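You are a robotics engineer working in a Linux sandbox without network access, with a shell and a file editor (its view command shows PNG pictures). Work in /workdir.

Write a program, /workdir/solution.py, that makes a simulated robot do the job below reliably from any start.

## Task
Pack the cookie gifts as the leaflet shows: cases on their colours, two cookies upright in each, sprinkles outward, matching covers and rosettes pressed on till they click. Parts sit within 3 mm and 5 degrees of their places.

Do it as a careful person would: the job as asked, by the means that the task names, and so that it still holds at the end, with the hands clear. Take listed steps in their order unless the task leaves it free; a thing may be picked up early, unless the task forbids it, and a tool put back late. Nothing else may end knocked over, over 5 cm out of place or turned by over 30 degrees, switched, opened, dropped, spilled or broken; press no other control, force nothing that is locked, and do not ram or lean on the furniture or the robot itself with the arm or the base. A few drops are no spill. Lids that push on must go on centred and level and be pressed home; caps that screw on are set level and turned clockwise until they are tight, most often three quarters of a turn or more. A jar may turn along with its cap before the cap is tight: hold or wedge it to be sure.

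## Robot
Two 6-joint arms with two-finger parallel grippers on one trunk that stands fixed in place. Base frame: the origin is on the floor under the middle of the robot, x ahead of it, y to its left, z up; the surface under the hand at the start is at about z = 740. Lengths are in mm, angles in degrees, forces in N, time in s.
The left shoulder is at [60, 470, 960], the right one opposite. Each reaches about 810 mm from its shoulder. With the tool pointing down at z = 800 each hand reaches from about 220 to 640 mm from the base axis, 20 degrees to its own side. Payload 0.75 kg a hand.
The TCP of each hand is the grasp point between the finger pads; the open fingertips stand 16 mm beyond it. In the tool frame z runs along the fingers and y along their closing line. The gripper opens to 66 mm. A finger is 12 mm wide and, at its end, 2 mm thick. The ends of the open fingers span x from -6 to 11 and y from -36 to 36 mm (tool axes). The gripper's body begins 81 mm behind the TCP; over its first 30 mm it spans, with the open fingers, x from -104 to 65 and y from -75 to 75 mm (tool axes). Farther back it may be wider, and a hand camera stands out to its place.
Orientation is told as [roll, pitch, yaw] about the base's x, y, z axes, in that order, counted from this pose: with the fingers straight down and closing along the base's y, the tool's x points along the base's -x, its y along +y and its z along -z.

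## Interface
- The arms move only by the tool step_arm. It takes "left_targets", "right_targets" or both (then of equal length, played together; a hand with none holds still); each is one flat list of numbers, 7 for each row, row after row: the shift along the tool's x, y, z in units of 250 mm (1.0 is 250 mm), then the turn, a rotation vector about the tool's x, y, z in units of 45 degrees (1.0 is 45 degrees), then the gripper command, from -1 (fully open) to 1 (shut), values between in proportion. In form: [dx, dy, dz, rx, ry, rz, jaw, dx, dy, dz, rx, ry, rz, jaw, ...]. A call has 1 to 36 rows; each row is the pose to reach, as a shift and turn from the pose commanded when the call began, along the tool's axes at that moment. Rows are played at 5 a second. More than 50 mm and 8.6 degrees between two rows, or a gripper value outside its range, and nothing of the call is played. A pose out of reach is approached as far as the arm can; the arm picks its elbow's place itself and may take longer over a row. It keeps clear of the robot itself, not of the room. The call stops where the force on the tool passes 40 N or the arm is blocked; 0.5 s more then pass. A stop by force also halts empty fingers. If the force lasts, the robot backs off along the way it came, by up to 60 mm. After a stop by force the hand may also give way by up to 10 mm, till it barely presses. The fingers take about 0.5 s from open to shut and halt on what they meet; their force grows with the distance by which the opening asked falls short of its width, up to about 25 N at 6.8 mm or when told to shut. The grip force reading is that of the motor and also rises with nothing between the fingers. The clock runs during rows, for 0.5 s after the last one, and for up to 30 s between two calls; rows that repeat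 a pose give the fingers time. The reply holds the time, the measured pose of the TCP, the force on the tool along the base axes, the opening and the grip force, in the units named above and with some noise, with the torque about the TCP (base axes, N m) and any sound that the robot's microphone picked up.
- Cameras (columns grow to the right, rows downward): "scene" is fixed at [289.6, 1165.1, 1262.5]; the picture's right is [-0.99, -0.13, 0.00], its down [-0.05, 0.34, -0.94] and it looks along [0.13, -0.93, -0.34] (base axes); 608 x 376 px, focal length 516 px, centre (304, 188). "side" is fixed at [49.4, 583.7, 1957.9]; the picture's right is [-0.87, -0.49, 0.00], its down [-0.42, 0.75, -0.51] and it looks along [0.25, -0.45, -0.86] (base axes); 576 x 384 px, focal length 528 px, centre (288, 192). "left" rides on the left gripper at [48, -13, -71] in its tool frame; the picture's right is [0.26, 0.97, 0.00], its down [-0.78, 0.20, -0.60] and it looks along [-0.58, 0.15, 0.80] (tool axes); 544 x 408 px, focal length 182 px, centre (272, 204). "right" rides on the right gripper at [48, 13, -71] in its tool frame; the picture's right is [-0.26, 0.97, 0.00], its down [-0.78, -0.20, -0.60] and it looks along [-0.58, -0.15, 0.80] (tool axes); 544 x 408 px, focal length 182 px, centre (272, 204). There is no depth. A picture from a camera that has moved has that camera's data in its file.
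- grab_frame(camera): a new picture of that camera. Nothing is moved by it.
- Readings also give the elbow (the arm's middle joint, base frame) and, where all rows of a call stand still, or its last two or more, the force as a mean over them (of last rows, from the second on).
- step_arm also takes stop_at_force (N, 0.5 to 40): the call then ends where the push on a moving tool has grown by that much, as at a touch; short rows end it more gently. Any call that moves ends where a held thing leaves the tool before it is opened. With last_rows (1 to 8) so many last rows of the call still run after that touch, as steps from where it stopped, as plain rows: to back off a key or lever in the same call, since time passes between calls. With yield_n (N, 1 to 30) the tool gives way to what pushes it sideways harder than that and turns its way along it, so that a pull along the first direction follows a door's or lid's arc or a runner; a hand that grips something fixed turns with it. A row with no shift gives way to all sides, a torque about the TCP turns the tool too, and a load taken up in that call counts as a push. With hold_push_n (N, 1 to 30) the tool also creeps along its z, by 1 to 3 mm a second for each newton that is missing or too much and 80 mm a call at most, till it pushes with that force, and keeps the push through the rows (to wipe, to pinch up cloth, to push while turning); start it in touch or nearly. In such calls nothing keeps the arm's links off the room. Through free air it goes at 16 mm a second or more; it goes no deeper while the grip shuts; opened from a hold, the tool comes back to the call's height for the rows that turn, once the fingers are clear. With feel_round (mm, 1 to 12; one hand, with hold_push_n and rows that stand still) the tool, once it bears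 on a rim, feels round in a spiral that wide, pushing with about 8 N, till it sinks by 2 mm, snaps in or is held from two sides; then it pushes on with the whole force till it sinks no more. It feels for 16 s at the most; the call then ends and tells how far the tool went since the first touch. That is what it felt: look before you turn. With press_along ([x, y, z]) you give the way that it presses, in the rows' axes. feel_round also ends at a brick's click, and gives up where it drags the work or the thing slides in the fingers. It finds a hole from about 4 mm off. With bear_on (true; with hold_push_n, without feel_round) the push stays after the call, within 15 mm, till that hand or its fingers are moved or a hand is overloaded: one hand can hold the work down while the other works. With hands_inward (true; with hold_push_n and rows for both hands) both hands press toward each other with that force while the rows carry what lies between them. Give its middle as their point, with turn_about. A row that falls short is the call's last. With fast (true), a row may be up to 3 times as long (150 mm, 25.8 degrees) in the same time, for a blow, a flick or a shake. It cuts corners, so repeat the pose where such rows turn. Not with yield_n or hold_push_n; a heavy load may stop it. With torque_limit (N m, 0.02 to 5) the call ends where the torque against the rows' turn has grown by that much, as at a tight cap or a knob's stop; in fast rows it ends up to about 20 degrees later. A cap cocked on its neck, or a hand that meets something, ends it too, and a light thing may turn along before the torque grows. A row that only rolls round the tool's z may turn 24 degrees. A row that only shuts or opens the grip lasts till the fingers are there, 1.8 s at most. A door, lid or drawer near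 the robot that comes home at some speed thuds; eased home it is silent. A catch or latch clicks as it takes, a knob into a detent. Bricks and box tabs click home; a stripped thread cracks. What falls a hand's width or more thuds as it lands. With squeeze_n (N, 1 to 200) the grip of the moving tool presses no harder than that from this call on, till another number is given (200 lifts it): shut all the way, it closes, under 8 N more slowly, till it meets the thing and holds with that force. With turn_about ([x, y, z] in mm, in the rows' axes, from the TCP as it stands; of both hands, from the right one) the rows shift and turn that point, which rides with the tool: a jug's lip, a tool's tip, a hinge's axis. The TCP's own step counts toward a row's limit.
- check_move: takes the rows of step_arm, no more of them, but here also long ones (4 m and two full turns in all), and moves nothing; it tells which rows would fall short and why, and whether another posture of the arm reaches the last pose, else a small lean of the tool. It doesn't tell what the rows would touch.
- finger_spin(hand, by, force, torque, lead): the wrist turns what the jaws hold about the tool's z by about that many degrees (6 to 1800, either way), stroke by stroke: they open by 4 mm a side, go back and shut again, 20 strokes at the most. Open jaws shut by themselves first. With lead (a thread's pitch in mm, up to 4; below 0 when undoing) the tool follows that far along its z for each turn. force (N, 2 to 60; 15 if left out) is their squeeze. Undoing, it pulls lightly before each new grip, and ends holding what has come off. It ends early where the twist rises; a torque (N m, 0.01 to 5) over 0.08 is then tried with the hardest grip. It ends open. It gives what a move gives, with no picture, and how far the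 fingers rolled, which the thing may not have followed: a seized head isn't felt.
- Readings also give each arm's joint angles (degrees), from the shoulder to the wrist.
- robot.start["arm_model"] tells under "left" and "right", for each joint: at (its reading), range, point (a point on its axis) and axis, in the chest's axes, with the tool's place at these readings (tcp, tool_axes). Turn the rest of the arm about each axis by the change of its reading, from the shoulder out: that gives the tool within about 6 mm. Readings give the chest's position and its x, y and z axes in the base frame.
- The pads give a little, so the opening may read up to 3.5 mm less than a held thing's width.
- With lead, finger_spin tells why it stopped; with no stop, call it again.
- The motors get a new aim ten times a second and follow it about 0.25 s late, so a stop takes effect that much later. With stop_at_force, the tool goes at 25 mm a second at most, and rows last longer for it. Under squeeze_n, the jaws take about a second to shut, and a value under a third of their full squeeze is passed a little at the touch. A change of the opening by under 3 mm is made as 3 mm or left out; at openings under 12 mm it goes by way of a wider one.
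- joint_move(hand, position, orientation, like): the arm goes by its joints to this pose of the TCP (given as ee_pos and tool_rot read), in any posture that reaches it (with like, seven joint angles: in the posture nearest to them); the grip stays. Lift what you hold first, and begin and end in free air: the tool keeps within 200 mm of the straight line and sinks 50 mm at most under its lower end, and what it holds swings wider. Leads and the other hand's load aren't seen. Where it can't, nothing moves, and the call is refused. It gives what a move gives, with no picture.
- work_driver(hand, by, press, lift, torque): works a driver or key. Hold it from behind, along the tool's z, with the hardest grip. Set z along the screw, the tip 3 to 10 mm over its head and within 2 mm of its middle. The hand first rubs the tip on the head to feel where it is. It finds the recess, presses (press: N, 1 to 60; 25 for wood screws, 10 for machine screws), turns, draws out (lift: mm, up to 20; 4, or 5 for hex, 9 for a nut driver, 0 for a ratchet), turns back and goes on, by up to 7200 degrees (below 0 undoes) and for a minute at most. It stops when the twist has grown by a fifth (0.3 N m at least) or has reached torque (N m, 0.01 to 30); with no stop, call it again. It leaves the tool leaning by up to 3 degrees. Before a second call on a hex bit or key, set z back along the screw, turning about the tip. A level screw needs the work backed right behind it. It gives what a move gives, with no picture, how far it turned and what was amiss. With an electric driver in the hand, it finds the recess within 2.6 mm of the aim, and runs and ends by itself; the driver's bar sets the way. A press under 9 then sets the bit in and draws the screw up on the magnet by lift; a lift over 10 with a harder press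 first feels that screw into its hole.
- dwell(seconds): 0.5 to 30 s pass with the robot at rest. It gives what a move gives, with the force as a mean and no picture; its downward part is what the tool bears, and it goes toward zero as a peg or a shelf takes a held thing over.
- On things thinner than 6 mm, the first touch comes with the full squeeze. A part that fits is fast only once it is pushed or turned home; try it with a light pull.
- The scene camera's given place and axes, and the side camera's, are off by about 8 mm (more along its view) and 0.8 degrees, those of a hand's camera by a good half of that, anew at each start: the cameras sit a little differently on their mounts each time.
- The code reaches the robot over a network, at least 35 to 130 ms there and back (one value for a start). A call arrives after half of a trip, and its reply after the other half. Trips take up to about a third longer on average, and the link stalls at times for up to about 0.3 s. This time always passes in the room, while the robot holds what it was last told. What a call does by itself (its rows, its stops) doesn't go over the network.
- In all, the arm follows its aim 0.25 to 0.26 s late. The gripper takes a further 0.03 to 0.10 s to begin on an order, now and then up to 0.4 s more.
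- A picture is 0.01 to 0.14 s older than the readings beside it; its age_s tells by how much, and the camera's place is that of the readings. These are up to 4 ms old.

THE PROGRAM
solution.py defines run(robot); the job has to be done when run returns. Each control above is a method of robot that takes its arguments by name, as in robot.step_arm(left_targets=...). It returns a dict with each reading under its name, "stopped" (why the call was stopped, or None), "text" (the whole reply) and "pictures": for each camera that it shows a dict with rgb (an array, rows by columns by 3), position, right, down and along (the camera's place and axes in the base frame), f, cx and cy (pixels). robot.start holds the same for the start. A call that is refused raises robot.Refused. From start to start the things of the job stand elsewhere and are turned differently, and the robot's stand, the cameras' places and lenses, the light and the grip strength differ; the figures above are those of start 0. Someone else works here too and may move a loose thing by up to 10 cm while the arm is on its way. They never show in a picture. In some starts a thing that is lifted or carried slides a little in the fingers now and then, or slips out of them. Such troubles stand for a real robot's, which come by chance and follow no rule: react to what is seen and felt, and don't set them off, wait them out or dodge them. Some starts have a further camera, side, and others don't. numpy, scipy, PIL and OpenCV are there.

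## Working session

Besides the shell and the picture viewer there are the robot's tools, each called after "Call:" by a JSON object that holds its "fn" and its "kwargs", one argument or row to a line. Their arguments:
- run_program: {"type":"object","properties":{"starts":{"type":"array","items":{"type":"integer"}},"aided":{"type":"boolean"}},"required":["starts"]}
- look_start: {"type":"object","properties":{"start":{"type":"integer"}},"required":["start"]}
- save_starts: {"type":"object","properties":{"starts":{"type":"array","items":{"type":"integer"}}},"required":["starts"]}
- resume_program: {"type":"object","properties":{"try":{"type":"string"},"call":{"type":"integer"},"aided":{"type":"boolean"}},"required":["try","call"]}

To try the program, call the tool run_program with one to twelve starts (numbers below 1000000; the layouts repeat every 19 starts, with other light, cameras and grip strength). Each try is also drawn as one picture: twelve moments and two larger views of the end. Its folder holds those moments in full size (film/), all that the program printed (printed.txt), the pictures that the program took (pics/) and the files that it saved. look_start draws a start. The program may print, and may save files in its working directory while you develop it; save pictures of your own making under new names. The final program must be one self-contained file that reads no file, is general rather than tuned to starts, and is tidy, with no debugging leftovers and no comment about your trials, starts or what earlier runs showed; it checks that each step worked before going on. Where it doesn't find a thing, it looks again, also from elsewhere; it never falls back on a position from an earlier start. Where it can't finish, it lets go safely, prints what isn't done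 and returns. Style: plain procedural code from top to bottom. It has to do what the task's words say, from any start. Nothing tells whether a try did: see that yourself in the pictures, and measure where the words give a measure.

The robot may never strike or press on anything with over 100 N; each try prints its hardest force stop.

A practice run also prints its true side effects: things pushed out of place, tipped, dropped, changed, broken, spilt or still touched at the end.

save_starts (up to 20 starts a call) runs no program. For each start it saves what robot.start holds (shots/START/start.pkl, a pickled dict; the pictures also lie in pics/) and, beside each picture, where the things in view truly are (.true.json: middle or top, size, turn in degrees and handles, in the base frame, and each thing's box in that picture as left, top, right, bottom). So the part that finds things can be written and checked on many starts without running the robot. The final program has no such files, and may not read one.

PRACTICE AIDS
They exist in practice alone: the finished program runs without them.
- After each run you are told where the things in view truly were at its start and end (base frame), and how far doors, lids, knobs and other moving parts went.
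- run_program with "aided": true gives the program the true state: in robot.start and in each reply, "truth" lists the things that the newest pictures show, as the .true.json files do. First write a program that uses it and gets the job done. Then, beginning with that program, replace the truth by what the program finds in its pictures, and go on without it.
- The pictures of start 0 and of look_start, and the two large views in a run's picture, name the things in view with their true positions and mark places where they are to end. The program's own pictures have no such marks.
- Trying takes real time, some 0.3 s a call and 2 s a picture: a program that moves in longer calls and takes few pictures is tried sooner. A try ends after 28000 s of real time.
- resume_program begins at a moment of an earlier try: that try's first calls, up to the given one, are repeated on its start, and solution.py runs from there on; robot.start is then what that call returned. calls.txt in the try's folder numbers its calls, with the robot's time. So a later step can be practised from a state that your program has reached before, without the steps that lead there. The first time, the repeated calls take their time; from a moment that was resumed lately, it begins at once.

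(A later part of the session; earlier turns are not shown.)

View /workdir/tmp/a.png

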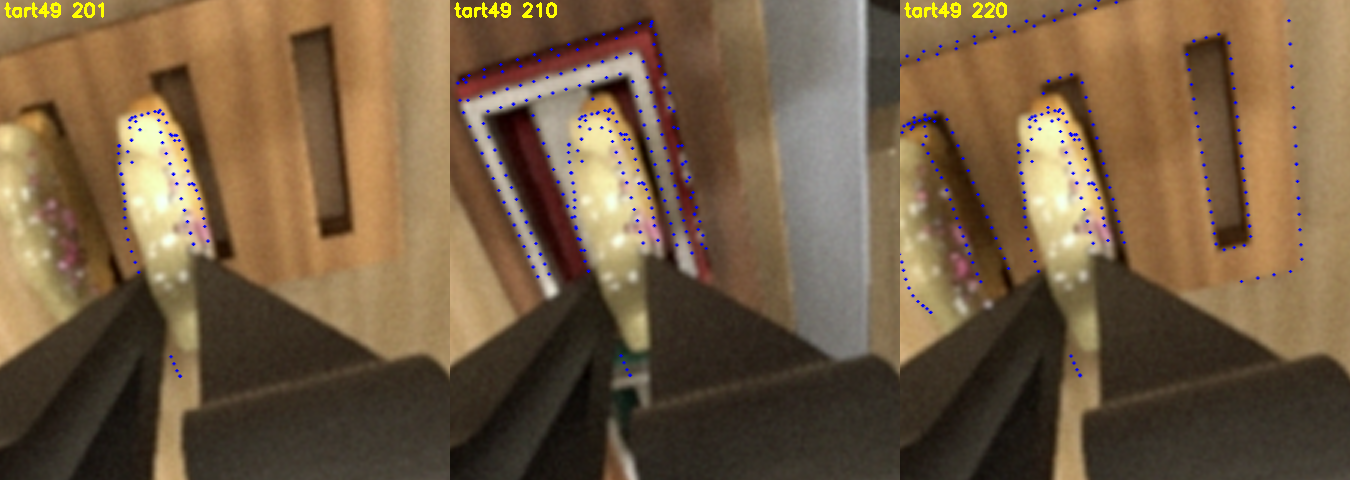

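```bash
cd /workdir && wc -l src/*.py && cat mk.sh && cat src/a_*.py src/b_*.py
```

```text
   82 src/a_geometry.py
  206 src/b_arm.py
  189 src/c_shapes.py
  196 src/d_vision.py
   83 src/e_search.py
  165 src/f_scene.py
  196 src/g_motion.py
   93 src/h_survey.py
  298 src/i_handling.py
  173 src/j_task.py
 1681 total
#!/bin/bash
# usage: mk.sh extra files...
cd /workdir; cat src/*.py "$@" dev/rec.py > solution.py; python -m py_compile solution.py && wc -l solution.py
"""Packs three cookie gifts: cases, cookies, covers and rosettes, in the leaflet's order.

Lengths are in mm and angles in degrees. A pose is a 4 x 4 matrix in the base frame.
"""
import itertools

import cv2
import numpy as np
from scipy.spatial import ConvexHull
from scipy.spatial.transform import Rotation


# ---------------------------------------------------------------- geometry

def pose(position=(0, 0, 0), turn=(0, 0, 0)):
    """The pose with this position and this rotation vector."""
    T = np.eye(4)
    T[:3, :3] = cv2.Rodrigues(np.radians(np.array(turn, float)))[0]
    T[:3, 3] = position
    return T


def shift(x=0.0, y=0.0, z=0.0):
    return pose((x, y, z))


def spin(x=0.0, y=0.0, z=0.0):
    return pose(turn=(x, y, z))


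def twist(step):
    return pose(step[:3], step[3:6])


def untwist(T):
    return np.r_[T[:3, 3], Rotation.from_matrix(T[:3, :3]).as_rotvec(degrees=True)]


def inv(T):
    U = np.eye(4)
    U[:3, :3] = T[:3, :3].T
    U[:3, 3] = -T[:3, :3].T @ T[:3, 3]
    return U


def carry(T, points):
    return np.asarray(points, float) @ T[:3, :3].T + T[:3, 3]


def norm(v):
    return np.linalg.norm(v, axis=-1)


def unit(v):
    return v / (norm(v)[..., None] + 1e-12)


def apart(A, B):
    """Distance and angle between two poses."""
    d = untwist(inv(A) @ B)
    return norm(d[:3]), norm(d[3:])


def yaw_of(T):
    return np.degrees(np.arctan2(T[1, 0], T[0, 0]))


def tilt_of(T):
    return np.degrees(np.arccos(np.clip(T[2, 2], -1, 1)))


def level(x, y, z, yaw):
    return pose((x, y, z), (0, 0, yaw))


def wrap(angle, period=360):
    return (angle + period / 2) % period - period / 2


def numeric_jacobian(function, x, step=0.01):
    value = function(x)
    return value, np.array([(function(x + step * e) - value) / step for e in np.eye(len(x))]).T


# ---------------------------------------------------------------- arms

HANDS = ("left", "right")
SIDE = {"left": 1.0, "right": -1.0}
SHOULDER = {hand: np.array([60.0, 470.0 * SIDE[hand], 960.0]) for hand in HANDS}
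UPPER_ARM, ELBOW_BEND = np.hypot(60, 300), np.degrees(np.arctan2(60, 300))
FOREARM, HAND_LENGTH = 300.0, 199.7
REACH = 594.0                                       # shoulder to wrist, with some bend left
JOINT_LOW = np.array([-135, -100, 15, -110, 12, -158])
JOINT_HIGH = np.array([135, 68, 172, 110, 121, 158])
JOINT_SPARE = np.array([20, 2, 4, 25, 8, 14])       # what plans leave unused of each joint's range
DOWN = spin(y=180)                                  # fingers down, closing along the base's y
OPEN = 66.0
SOFTNESS = 0.15                                     # degrees that a joint gives for each N m

ROBOT = {}
ARM = {}


class Trouble(Exception):
    """A step that did not work out."""


def forward(hand, q):
    """The tool's pose at these joint angles."""
    upper = shift(*SHOULDER[hand]) @ spin(z=q[0]) @ spin(y=q[1])
    wrist = upper @ pose((60, 0, 300), (0, q[2], 0)) @ pose((0, 0, FOREARM), (0, 0, q[3]))
    return wrist @ spin(y=q[4]) @ pose((0, 0, HAND_LENGTH), (0, 0, q[5]))


def wrist_of(T):
    return T[:3, 3] - HAND_LENGTH * T[:3, 2]


def inverse(hand, T):
    """The joint angles for a pose; the arm is taken as straight if it is too far."""
    d = wrist_of(T) - SHOULDER[hand]
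    span = min(norm(d), UPPER_ARM + FOREARM - 0.01)
    bend = np.arccos((span ** 2 - UPPER_ARM ** 2 - FOREARM ** 2) / (2 * UPPER_ARM * FOREARM))
    rise = np.arccos((UPPER_ARM ** 2 + span ** 2 - FOREARM ** 2) / (2 * UPPER_ARM * span))
    q = np.degrees([np.arctan2(d[1], d[0]), np.arctan2(norm(d[:2]), d[2]) - rise, bend])
    q += [0, -ELBOW_BEND, ELBOW_BEND]
    M = inv(spin(z=q[0]) @ spin(y=q[1] + q[2])) @ T
    wrist = [np.arctan2(M[1, 2], M[0, 2]), np.arccos(np.clip(M[2, 2], -1, 1)), np.arctan2(M[2, 1], -M[2, 0])]
    return np.r_[q, np.degrees(wrist)]


def reachable(hand, T, spare=0):
    if norm(wrist_of(T) - SHOULDER[hand]) > REACH + 11 * spare:
        return False
    q = inverse(hand, T) - ARM[hand]["offset"]
    return bool(np.all(q > JOINT_LOW - spare * JOINT_SPARE) and np.all(q < JOINT_HIGH + spare * JOINT_SPARE))


def take_readings(reply):
    ROBOT["heard"] = ROBOT.get("heard", "") + str(reply.get("heard", ""))
    for hand in HANDS:
        T = shift(*reply[hand + "_ee_pos"])
        T[:3, :3] = Rotation.from_euler("xyz", reply[hand + "_tool_rot"], degrees=True).as_matrix()
        ARM[hand].update(q=inverse(hand, T @ DOWN), width=float(reply[hand + "_width"]),
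                         grip=float(reply[hand + "_grip_force"]))
    return reply


def tool_pose(hand):
    """Where the tool truly is: the motors' readings with the calibrated offsets."""
    return forward(hand, ARM[hand]["q"] + ARM[hand]["offset"])


def joint_lag(hand, q):
    """By how much an aim has to lead each joint: for its load, and for its friction."""
    upper, fore = np.sin(np.radians([q[1] + ELBOW_BEND, q[1] + q[2]]))
    out = np.sin(np.radians(q[1] + q[2] + q[4]))
    load = upper + 0.8 * fore + 0.15 * out
    sag = np.array([0.0, -0.85 * load, -0.43 * fore, 0.0, 0.45 * out, 0.0])
    return sag + ARM[hand]["sag"], np.array([0.12, 0.06 + 0.54 * abs(load), 0.37, 0.07, 0.17, 0.13])


def restate_aim(hand):
    """Commands the present pose outright, so that the pose that rows count from is known."""
    arm = ARM[hand]
    T = forward(hand, arm["q"] + joint_lag(hand, arm["q"])[0])
    angles = Rotation.from_matrix((T @ DOWN)[:3, :3]).as_euler("xyz", degrees=True)
    take_readings(ROBOT["link"].joint_move(hand=hand, position=T[:3, 3].tolist(), orientation=angles.tolist()))
    arm["aim"] = T


def play(hand, aims, **options):
    """Plays joint aims as rows of step_arm. Returns the last reply."""
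    arm = ARM[hand]
    poses, last = [], inverse(hand, arm["aim"])
    for q in aims:
        far, turned = apart(forward(hand, last), forward(hand, q))
        parts = int(max(far / 46, turned / 8.0)) + 1
        poses += [forward(hand, last + (q - last) * (k + 1) / parts) for k in range(parts)]
        last = q
    for first in range(0, len(poses), 36):
        batch = poses[first:first + 36]
        rows = [np.r_[untwist(inv(arm["aim"]) @ T) / np.repeat([250, 45], 3), 1 - 2 * arm["jaw"] / OPEN]
                for T in batch]
        reply = take_readings(ROBOT["link"].step_arm(**{hand + "_targets": np.ravel(rows).tolist()}, **options))
        arm["aim"] = batch[-1]
        if reply["stopped"]:
            arm["aim"] = forward(hand, arm["q"])
            raise Trouble(reply["stopped"])
        if "short by" in reply["text"]:
            say('SHORT', reply['text'][reply['text'].find('short by') - 60:][:100])  #dbg
            restate_aim(hand)
    return reply


def path_to(hand, start, goal, stride):
    """Joint angles along a straight line of the wrist, slow at both ends."""
    A, B = forward(hand, start), forward(hand, goal)
    far, turned = apart(A, B)
    count = int(1.25 * max(far / stride, max(turned, abs(goal[5] - start[5])) / 7.0)) + 1
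    path = []
    for t in np.arange(1, count + 1) / count:
        t = (t + t * t * (3 - 2 * t)) / 2
        axis = unit(A[:3, 2] * (1 - t) + B[:3, 2] * t)
        across = unit(np.cross([0.0, 1.0, 0.0], axis))
        T = np.eye(4)
        T[:3] = np.c_[across, np.cross(axis, across), axis,
                      wrist_of(A) * (1 - t) + wrist_of(B) * t + HAND_LENGTH * axis]
        path.append(np.r_[inverse(hand, T)[:5], start[5] * (1 - t) + goal[5] * t])
    return path


def path_through(hand, goals, stride):
    path = [ARM[hand]["q"]]
    for goal in goals:
        path += path_to(hand, path[-1], inverse(hand, goal) - ARM[hand]["offset"], stride)
    return path


def move(hand, *goals, stride=38.0, free=True, **options):
    """Moves the tool through true poses; each joint's aim leads by what its friction takes."""
    if free and not reachable(hand, goals[-1], spare=1):
        raise Trouble("a pose is out of reach")
    arm, path, aims = ARM[hand], path_through(hand, goals, stride), []
    way, last = np.zeros(6), path[0]
    for q in path[1:]:
        moving = abs(q - last) > 0.05
        way, last = np.where(moving, np.sign(q - last), way), np.where(moving, q, last)
        sag, friction = joint_lag(hand, q)
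        aims.append(q + sag + way * friction)
    reply = play(hand, aims + aims[-1:], **options)
    if free:
        short = path[-1] - arm["q"]
        arm["sag"] += 0.12 * short * (way * (path[-1] - path[0]) > 0.5) * (abs(short) < 1.0)
    return reply


def settle(hand, goal, point, tolerance=0.5):
    """Brings a point of the tool to its place in the goal pose. The wrist, which sticks least, does the rest."""
    arm = ARM[hand]

    def miss(q):
        T = forward(hand, q + arm["offset"])
        return np.r_[carry(goal, point) - carry(T, point), 0.5 * untwist(goal @ inv(T))[5]]

    for _ in range(3):
        move(hand, goal, stride=10)
        if norm(miss(arm["q"])[:2]) < 2.5 and abs(miss(arm["q"])[2]) < 1.5:
            break
    aim = np.r_[(arm["q"] + joint_lag(hand, arm["q"])[0])[:3], inverse(hand, arm["aim"])[3:]]
    for attempt in range(4):
        error, slopes = numeric_jacobian(lambda q: miss(q)[[0, 1, 3]], arm["q"])
        if norm(error) < tolerance and attempt > 0:
            break
        step = np.clip(-np.linalg.solve(slopes[:, 3:], error), -1.5, 1.5)
        sag, friction = (part[3:] for part in joint_lag(hand, arm["q"]))
        lead = aim[3:] - arm["q"][3:] - sag
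        slack = np.sign(step) * np.clip(np.sign(step) * lead, friction, friction + 0.25)
        aim[3:] = arm["q"][3:] + sag + step + np.where(abs(step) > 0.08, slack, 0)
        play(hand, [aim, aim])
    return miss(arm["q"])[:3]


def relax(hand):
    """Takes the aim back to where the tool is, so that it pushes no more."""
    play(hand, [ARM[hand]["q"] + joint_lag(hand, ARM[hand]["q"])[0]])


def set_jaw(hand, opening, **options):
    ARM[hand]["jaw"] = float(np.clip(opening, 0, OPEN))
    return play(hand, [inverse(hand, ARM[hand]["aim"])], **options)


def start_arms(robot):
    ROBOT["link"] = robot
    for hand in HANDS:
        ARM[hand] = dict(offset=np.zeros(6), sag=np.zeros(6), gain=np.ones(3), jaw=OPEN)
    take_readings(robot.start)
    for hand in HANDS:
        ARM[hand]["given_mount"] = inv(tool_pose(hand)) @ camera_pose(robot.start["pictures"][hand])
        ARM[hand]["mount"] = ARM[hand]["given_mount"]
        restate_aim(hand)


def camera_pose(picture):
    T = shift(*picture["position"])
    T[:3, :3] = Rotation.from_matrix(np.c_[picture["right"], picture["down"], picture["along"]]).as_matrix()
    return T
```

```bash
cd /workdir && cat src/c_*.py src/d_*.py
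```

```text
# ---------------------------------------------------------------- what the things look like
# A shape has edge points, convex solids that hide what is behind them, and coloured patches
# on its top. Its origin is the middle of its underside, and x is its long axis.

COLOURS = ("pink", "red", "teal")
TABLE_Z, BOARD_Z = 740.0, 748.0
BOARD_SIZE = (340.0, 860.0)
POCKET_X = {"pink": -92.0, "red": 0.0, "teal": 92.0}
POCKET_FLOOR, STAND_TOP = 12.0, 19.8
CASE_LEDGE, CASE_TOP, SLOT_Y, SLOT_FLOOR = 16.1, 24.0, 13.5, 3.0
CASE_LIP, COVER_TOP = (64.9, 45.3), 47.5
COOKIE_RADIUS, RACK_PITCH = 27.0, 36.0
RACK_SEATS = [shift(0, slot * RACK_PITCH, 5) for slot in (-1, 0, 1)]

# How red, green and blue rise across an edge toward its inner side; "any" takes every change.
CONTRAST = {"white": (0, .5, .5), "dark": (-.33, -.33, -.33), "wood": (.8, 0, -.8), "teal": (-1, .6, .4),
            "red": (1, -1, 0), "pink": (.2, -1, .8), "gold": (.5, 0, -1), "icing": (-.4, .4, .7),
            "any": (0, 0, 0)}


def line(a, b, inward, contrast, spacing=3.5):
    a, b = np.array(a, float), np.array(b, float)
    count = max(2, round(norm(b - a) / spacing))
    return [np.r_[a + (b - a) * (k + 0.7) / (count + 0.4), unit(b - a), inward, CONTRAST[contrast]]
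            for k in range(count)]


def rectangle(length, width, z, contrast, inward=1, x=0.0, y=0.0, spacing=3.5):
    a, b, edges = length / 2, width / 2, []
    for s in (-1, 1):
        edges += line((x - a, y + s * b, z), (x + a, y + s * b, z), (0, -s * inward, 0), contrast, spacing)
        edges += line((x + s * a, y - b, z), (x + s * a, y + b, z), (-s * inward, 0, 0), contrast, spacing)
    return edges


def circle(radius, z, contrast, count):
    rays = [np.array([np.cos(a), np.sin(a), 0]) for a in np.arange(count) * 2 * np.pi / count]
    return [np.r_[radius * r + (0, 0, z), -r[1], r[0], 0, -r, CONTRAST[contrast]] for r in rays]


def rounded(place, radius, angles, contrast):
    """Points of a surface that curves about the place's y; they are edges only where seen at a graze."""
    rays = [(place @ spin(y=-angle))[:3, 0] for angle in angles]
    return [np.r_[place[:3, 3] + radius * ray, 0, 0, 0, -ray, CONTRAST[contrast]] for ray in rays]


def box(length, width, bottom, top, x=0.0, y=0.0):
    return np.array(list(itertools.product((x - length / 2, x + length / 2), (y - width / 2, y + width / 2),
                                           (bottom, top))))


def walls(outer, inner, bottom, top, x=0.0):
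    thick, middle = np.subtract(outer, inner) / 2, np.add(outer, inner) / 4
    return ([box(outer[0], thick[1], bottom, top, x, s * middle[1]) for s in (-1, 1)]
            + [box(thick[0], outer[1], bottom, top, x + s * middle[0]) for s in (-1, 1)])


def patches(colour, z, xs, ys):
    return [(colour, z, x, y) for x in xs for y in ys]


def shape(edges, solids=(), marks=(), period=180):
    edges = np.array(edges)
    corners = np.concatenate([edges[:, :3], *solids])
    planes = [np.resize(np.unique(ConvexHull(s).equations.round(6), axis=0), (12, 4)) for s in solids]
    return dict(points=edges[:, :3], along=edges[:, 3:6], inward=edges[:, 6:9], contrast=edges[:, 9:],
                solids=np.reshape(planes, (-1, 12, 4)), patches=marks, period=period,
                low=corners.min(0), high=corners.max(0))


def board_shape():
    return shape(rectangle(*BOARD_SIZE, 0, "wood", spacing=10), [box(*BOARD_SIZE, -8, 0)])


def stand_shape():
    edges = rectangle(290, 84, STAND_TOP, "any", spacing=6) + rectangle(290, 84, 0, "dark", spacing=6)
    solids, marks = [box(290, 84, 0, POCKET_FLOOR)], []
    for colour, x in POCKET_X.items():
        edges += rectangle(73.1, 53.4, STAND_TOP, "any", x=x, spacing=4.5)
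        edges += rectangle(70.6, 51, POCKET_FLOOR + 0.7, colour, x=x, spacing=4.5)
        solids += walls((106, 84), (73.1, 53.4), 0, STAND_TOP, x)
        marks += patches(colour, 14, (x - 30, x, x + 30), (-20, 0, 20))
        marks += patches("wood", STAND_TOP, (x - 43, x, x + 43), (-33, 33))
    return shape(edges, solids, marks, 360)


def case_shape(colour):
    body, lip, hollow = (70.7, 50.8), CASE_LIP, (58, 38.1)
    edges = rectangle(*lip, CASE_TOP, "white") + rectangle(*hollow, CASE_TOP, "white", -1)
    edges += rectangle(*body, CASE_LEDGE, "any", spacing=5) + rectangle(*body, 0, "any", spacing=5)
    for s in (-1, 1):
        edges += line((-27, 7.9 * s, 19.5), (27, 7.9 * s, 19.5), (0, -s, 0), "white")
        for t in (-1, 1):
            corner = (s * body[0] / 2, t * body[1] / 2)
            edges += line((*corner, 0), (*corner, CASE_LEDGE), (-s, -t, 0), "any", 5)
    solids = walls(body, hollow, 0, CASE_LEDGE) + walls(lip, hollow, 0, CASE_TOP)
    solids += [box(58, 15.8, 0, 19.5), box(58, 38, 0, SLOT_FLOOR)]
    xs = (-24, -12, 0, 12, 24)
    marks = patches("white", 20, xs, (-4, 4)) + patches("white", 24, xs, (-21, 21))
    marks += patches("white", 24, (-31, 31), (-14, 0, 14)) + patches(colour, 20, xs, (-13.5, 13.5))
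    marks += patches(colour, 17, xs, (-24.5, 24.5)) + patches(colour, 17, (-34.5, 34.5), (-14, 0, 14))
    return shape(edges, solids, marks)


def cover_shape(colour):
    a, b, rim = 35.5, 25.6, 8.6
    edges = circle(3, COVER_TOP + 4.5, "white", 10)
    for s in (-1, 1):
        edges += line((-a, 6 * s, COVER_TOP), (a, 6 * s, COVER_TOP), (0, -s, 0), colour)
        edges += line((s * a, -6, COVER_TOP), (s * a, 6, COVER_TOP), (-s, 0, 0), "any", 2)
        for z, up in ((0, 1), (rim, -1)):
            edges += line((-a, s * b, z), (a, s * b, z), (0, 0, up), colour, 4.5)
        for t in (-1, 1):
            edges += line((s * a, 6 * t, rim), (s * a, 6 * t, COVER_TOP), (0, -t, 0), colour)
            for z, up in ((0, 1), (rim, -1)):
                edges += line((s * a, 7 * t, z), (s * a, b * t, z), (0, 0, up), colour)
    xs = (-31, -22, -13, 13, 22, 31)
    marks = patches(colour, 46, xs, (-3, 0, 3)) + patches("not " + colour, 46, xs, (-12, 12))
    marks += patches("white", 50, (0,), (-1, 0, 1))
    return shape(edges, [box(2 * a, 2 * b, 0, COVER_TOP)], marks)


def rack_shape():
    edges = rectangle(80, 110, 20, "any", spacing=5) + rectangle(80, 110, 0, "dark", spacing=5)
    marks = []
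    for y in (-RACK_PITCH, 0, RACK_PITCH):
        edges += rectangle(56, 10, 20, "dark", y=y)
        marks += patches("icing", 50, (-16, -8, 0, 8, 16), (y,))
        marks += patches("wood", 20, (-35, 35), (y - 12, y + 12))
    return shape(edges, [box(80, 110, 0, 20)], marks)


def cookie_shape():
    """Upright, with five plain lobes below, five iced ones on top and its sprinkles toward +y."""
    middle, edges = shift(0, -1, COOKIE_RADIUS), []
    for lobe in (middle @ spin(y=around) @ shift(22.8) for around in range(18, 163, 36)):
        for y in (-2.1, -0.7, 0.7, 2.1):
            edges += rounded(lobe @ shift(y=y), 6.1, range(-70, 71, 10), "any")
        for rim in (lobe @ spin(y=angle) @ shift(6.1, y) for angle in range(-75, 76, 25) for y in (-3, 3)):
            edges.append(np.r_[rim[:3, 3], rim[:3, 2], -rim[:3, 0], CONTRAST["any"]])
    for around in range(196, 345, 4):
        wave = np.radians(10 * (around - 270))
        rim = middle @ spin(y=around) @ pose((26.5 + 1.1 * np.cos(wave), 0, 0), (0, 22 * np.sin(wave), 0)) @ spin(x=90)
        edges += rounded(rim @ shift(z=-3), 0.8, range(-90, 0, 10), "any")
        edges += rounded(rim @ shift(z=2.7), 0.8, range(0, 91, 10), "any")
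    for y in (-3.2, 3.7):
        border = carry(middle, [(-26, y, 3.8), (-14, y, 1.2), (8, y, 6), (26, y, 6.5)])
        edges += [e for a, b in zip(border, border[1:]) for e in line(a, b, (0, 0, 1), "icing", 2.5)]
    solids = [carry(middle @ spin(x=90), [e[:3] for z in (-half, half) for e in circle(radius, z, "any", 10)])
              for radius, half in ((26, 1.8), (22.5, 2.7))]
    marks = patches("icing", 50, (-16, -8, 0, 8, 16), (-2, 0.5)) + patches("not icing", 50, (-12, 0, 12), (-12, 10))
    return shape(edges, solids, marks)


def rosette_shape():
    edges = circle(4, 14, "any", 14)
    for turn in range(0, 360, 45):
        for y in (-2.8, -0.9, 0.9, 2.8):
            edges += rounded(spin(z=turn) @ shift(15.4, y, 8), 2.6, range(-60, 61, 10), "gold")
        for s in (-1, 1):
            edges += line(*carry(spin(z=turn), [(15, 3.75 * s, 8), (18, 3.75 * s, 8), (0, -s, 0)]), "gold")
    hull = [e[:3] for e in circle(14, 0, "any", 5) + circle(12, 13.5, "any", 5)]
    marks = [("gold", 8, *e[:2]) for e in circle(12, 0, "any", 12) + circle(7, 0, "any", 6)]
    marks += [("not gold", 4, *e[:2]) for e in circle(24, 0, "any", 12)]
    return shape(edges, [np.array(hull)], marks, 45)


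FINGER_EDGES = (((8.39, 0.21, 16.39), (2.96, 0.08, 16.15), (0, 0, -1)),
                ((-2.87, 0.48, 12.15), (-21.48, 5.62, -39.94), (1, 0, 0)),
                ((9.16, 4.53, 11.36), (16.2, 19.17, -22.88), (-1, 0, 0)),
                ((8.27, 0.71, -21.99), (9.45, 6.65, -40.72), (1, 0, 0)),
                ((1.77, 6.15, -55.92), (12.71, 7.67, -55.52), (0, 0, -1)),
                ((-18.6, 7.77, -59.09), (-18.65, 7.8, -63.67), (1, 0, 0)))
FINGER_HULL = np.array([(-3.5, -0.3, 17), (9.5, -0.3, 17), (-3.5, 3.5, 17), (9.5, 3.5, 17),
                        (-34, 7, -66), (22, 7, -66), (-34, 44, -66), (29, 44, -66), (-9, 0.2, -22), (9, 0.2, -22)])
TIPS = shift(3, 0, 16)                              # the middle between the fingertips, in the tool's frame


def fingers_shape(width):
    """Both fingers at this opening, in the tool's frame."""
    edges, solids = [], []
    for s in (-1, 1):
        flip, half = np.array([1, s, 1]), np.array([0, width / 2, 0])
        for a, b, inward in FINGER_EDGES:
            edges += line((a + half) * flip, (b + half) * flip, inward, "dark", 1.2)
        solids.append((FINGER_HULL + half) * flip)
    return shape(edges), shape(edges, solids)["solids"]


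# ---------------------------------------------------------------- fitting shapes to pictures

BOARD_COLOUR = np.array([200.0, 165.0, 120.0])


def look(hand):
    """A new view from this hand's camera."""
    arm = ARM[hand]
    picture = ROBOT["link"].grab_frame(camera=hand)["pictures"][hand]
    return dict(hand=hand, q=arm["q"],
                image=np.asarray(picture["rgb"], np.float32) * arm["gain"].astype(np.float32),
                focal=picture["f"], centre=np.array([picture["cx"], picture["cy"]]) - 0.5,
                fingers=fingers_shape(arm["width"]))


def view_tool(view):
    return forward(view["hand"], view["q"] + ARM[view["hand"]]["offset"])


def view_camera(view):
    return view_tool(view) @ ARM[view["hand"]]["mount"]


def project(view, points):
    return points[..., :2] / np.maximum(points[..., 2:], 1e-3) * view["focal"] + view["centre"]


def in_picture(view, points, margin=3):
    pixels = project(view, points)
    size = np.array(view["image"].shape[1::-1])
    return (points[..., 2] > 15) & np.all((pixels > margin) & (pixels < size - 1 - margin), -1)


def hidden(points, solids):
    """Which points (camera frame) lie behind one of the solids (planes in the camera frame)."""
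    slope = (points @ solids[..., :3].reshape(-1, 3).T).reshape(len(points), *solids.shape[:2])
    reach = -(solids[..., 3] + 0.1) / np.where(abs(slope) < 1e-9, 1e-9, slope)
    enter = np.where(slope < 0, reach, 0).max(2, initial=0)
    leave = np.where(slope < 0, 1, reach).min(2, initial=1)
    return (enter < leave).any(1)


def blockers(view, things):
    """The solids of the fingers and of these things, in the view's camera frame."""
    camera = view_camera(view)
    return np.concatenate([view["fingers"][1] @ ARM[view["hand"]]["mount"]]
                          + [t["shape"]["solids"] @ inv(t["pose"]) @ camera for t in things])


def finger_mask(view):
    if "mask" not in view:
        height, width = view["image"].shape[:2]
        grid = np.stack(np.meshgrid(np.arange(1.5, width, 4), np.arange(1.5, height, 4)), -1)
        rays = np.c_[(grid.reshape(-1, 2) - view["centre"]) / view["focal"], np.ones(grid.size // 2)]
        mask = hidden(rays * 500, blockers(view, [])).reshape(grid.shape[:2])
        view["mask"] = cv2.resize(mask.astype(np.float32), (width, height))
    return view["mask"]


def sample(image, pixels):
    pixels = pixels.astype(np.float32)
    return cv2.remap(image, pixels[..., 0], pixels[..., 1], cv2.INTER_LINEAR, borderMode=cv2.BORDER_REPLICATE)


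def outline(view, form, seen, solids):
    """The visible edge points of a shape at a pose in the camera frame: numbers, pixels, normals."""
    points = carry(seen, form["points"])
    along, inward = form["along"] @ seen[:3, :3].T, form["inward"] @ seen[:3, :3].T
    smooth = ~along.any(1)
    along[smooth] = np.cross(inward[smooth], unit(points[smooth]))
    ids = np.flatnonzero(in_picture(view, points) & (~smooth | (abs(np.sum(inward * unit(points), 1)) < 0.09)))
    ids = ids[~hidden(points[ids], np.concatenate([solids, form["solids"] @ inv(seen)]))]
    pixels = project(view, points[ids])
    along, inward = (project(view, points[ids] + 0.1 * way[ids]) - pixels for way in (along, inward))
    normals = unit(along[:, ::-1] * (-1, 1))
    return ids, pixels, normals * np.where(np.sum(inward * normals, 1) < 0, -1, 1)[:, None]


def find_edges(view, contrast, pixels, normals, radius):
    """How far along each normal the best matching edge lies; NaN where there is none."""
    step = max(0.5, radius / 16)
    count = int(round(radius / step)) + 2
    offsets = np.arange(-count, count + 1) * step
    spots = pixels[:, None] + offsets[:, None] * normals[:, None]
    across = normals[:, None, ::-1] * (-1, 1) * max(1, step)
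    values = sum(sample(view["image"], spots + k * across) for k in (-1, 0, 1)) / 3
    change = values[:, 4:] - values[:, :-4]
    strength = np.where(contrast.any(1)[:, None], np.sum(change * contrast[:, None], 2), 0.58 * norm(change))
    strength /= values.mean((1, 2))[:, None] + 25
    if radius > 12 and view.get("masked", True):
        covered = sample(finger_mask(view), spots)
        strength *= (covered[:, 4:] + covered[:, :-4]) < 0.01
    low, mid, high, offsets = strength[:, :-2], strength[:, 1:-1], strength[:, 2:], offsets[3:-3]
    peaks = np.where((mid > low) & (mid >= high) & (mid > 0.06), np.minimum(mid, 0.35), 0)
    best = np.arange(len(pixels)), np.argmax(peaks * np.exp(-0.85 * (offsets / radius) ** 2), 1)
    between = (low[best] - high[best]) / np.minimum(low[best] - 2 * mid[best] + high[best], -1e-9)
    return np.where(peaks[best] > 0, offsets[best[1]] + 0.5 * step * between, np.nan)


def match(view, form, seen, solids, radius):
    """Edge offsets of a shape (pixels), and how they change with a twist of the shape."""
    ids, pixels, normals = outline(view, form, seen, solids)
    if not len(ids):
        return np.zeros(0), np.zeros((0, 6))
    points = carry(seen, form["points"][ids])
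    pull = np.c_[normals, -np.sum(normals * points[:, :2], 1) / points[:, 2]] * view["focal"] / points[:, 2:]
    pull = pull @ seen[:3, :3]
    return (find_edges(view, form["contrast"][ids], pixels, normals, radius),
            np.c_[pull, np.radians(np.cross(form["points"][ids], pull))])


def adjust(sightings, poses_of, spread, radii, x=None):
    """Fits the unknowns x (expected 0, give or take spread) to the edges in the pictures.

    sightings lists (view, shape, hiding solids); poses_of(x) gives each shape's pose in its camera's
    frame. Returns x, its covariance, and for each sighting how many edge points fit and are in view.
    """
    x = np.zeros(len(spread)) if x is None else x.copy()
    prior = np.diag(1 / np.square(spread))
    for radius in radii:
        poses = np.array(poses_of(x))
        steps = np.array([np.linalg.inv(poses) @ poses_of(x + 0.01 * e) for e in np.eye(len(x))])
        chain = np.concatenate([steps[..., :3, 3], np.degrees(steps[..., [2, 0, 1], [1, 2, 0]])], -1) / 0.01
        found = [match(view, form, seen, solids, radius) for (view, form, solids), seen in zip(sightings, poses)]
        offsets = np.concatenate([f[0] for f in found])
        slopes = np.concatenate([f[1] @ chain[:, k].T for k, f in enumerate(found)])
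        good, step = ~np.isnan(offsets), np.zeros(len(x))
        for scale in radius * np.array([0.6, 0.4, 0.25, 0.18]):
            rest = offsets[good] - slopes[good] @ step
            weighed = slopes[good].T / (1 + (rest / scale) ** 2) ** 2 / (2.5 * scale) ** 2
            information = weighed @ slopes[good] + prior
            step = np.linalg.solve(information, weighed @ offsets[good] - prior @ x)
        x += step
    fits = [(np.sum(abs(f[0] - f[1] @ chain[:, k].T @ step) < 1.0), len(f[0])) for k, f in enumerate(found)]
    return x, np.linalg.inv(information), np.array(fits)


# ---------------------------------------------------------------- calibration

def calibrate_mount(hand, views):
    """Finds the camera's true place on the hand from the fingers, which stand out in the mean of all views."""
    view = dict(views[0], image=np.mean([v["image"] for v in views], 0), masked=False)
    form, given = view["fingers"][0], ARM[hand]["given_mount"]
    spread = np.array([3, 3, 6, 0.35, 0.35, 0.35])
    sighting, results = [(view, form, form["solids"])], []
    for start in itertools.product((-4, 0, 4), (-4, 0, 4), (-12, -4, 4, 12), (0,), (0,), (0,)):
        x, _, fits = adjust(sighting, lambda x: [inv(given @ twist(x))], spread, (24, 12, 6, 3, 2.5),
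                            np.array(start, float))
        results.append((fits[0, 0], list(x)))
    ARM[hand]["mount"] = ARM[hand]["finger_mount"] = given @ twist(max(results)[1])
    say('mount', max(results)[0], np.round(max(results)[1], 1))  #dbg


def nudged(thing, step):
    """The thing's pose after a small step in its free directions."""
    full = np.zeros(6)
    full[thing["free"]] = step
    return thing["pose"] @ twist(full)


def calibrate_arms(views, things, radii, slack):
    """Fits the joint offsets of both arms and the poses of these things to all views at once."""
    arm_spread = np.array([1.5, 1.5, 1.5, 3, 3, 3, 0.3, 0.3, 0.3, 0.15, 0.15, 0.15])
    spread = np.concatenate([arm_spread, arm_spread] + [np.array(slack)[t["free"]] for t in things])
    cuts = np.cumsum([12, 12] + [len(t["free"]) for t in things])[:-1]
    sightings = [(v, t["shape"], blockers(v, [o for o in things if o is not t])) for v in views for t in things]

    def poses_of(x):
        parts = np.split(x, cuts)
        arms = dict(zip(HANDS, parts))
        places = [nudged(t, step) for t, step in zip(things, parts[2:])]
        cameras = [forward(v["hand"], v["q"] + arms[v["hand"]][:6]) @ ARM[v["hand"]]["finger_mount"]
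                   @ twist(arms[v["hand"]][6:]) for v in views]
        return [inv(camera) @ place for camera in cameras for place in places]

    x = np.zeros(len(spread))
    for k, hand in enumerate(HANDS):
        x[12 * k:12 * k + 12] = np.r_[ARM[hand]["offset"], untwist(inv(ARM[hand]["finger_mount"]) @ ARM[hand]["mount"])]
    x, _, fits = adjust(sightings, poses_of, spread, radii, x)
    parts = np.split(x, cuts)
    for hand, part in zip(HANDS, parts):
        ARM[hand].update(offset=part[:6], mount=ARM[hand]["finger_mount"] @ twist(part[6:]))
    for thing, step in zip(things, parts[2:]):
        thing["pose"] = nudged(thing, step)
    return fits.reshape(len(views), len(things), 2)


def board_colour(view, board):
    """The colour of the board's lit parts in this view."""
    grid = np.stack(np.meshgrid(np.arange(-160, 161, 8), np.arange(-420, 421, 8), 0), -1).reshape(-1, 3)
    points = carry(inv(view_camera(view)) @ board["pose"], grid)
    pixels = project(view, points[in_picture(view, points)])[None]
    colours = sample(view["image"], pixels)[0][sample(finger_mask(view), pixels)[0] < 0.01]
    return np.median(colours[colours[:, 0] >= np.percentile(colours[:, 0], 40)], 0)
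```

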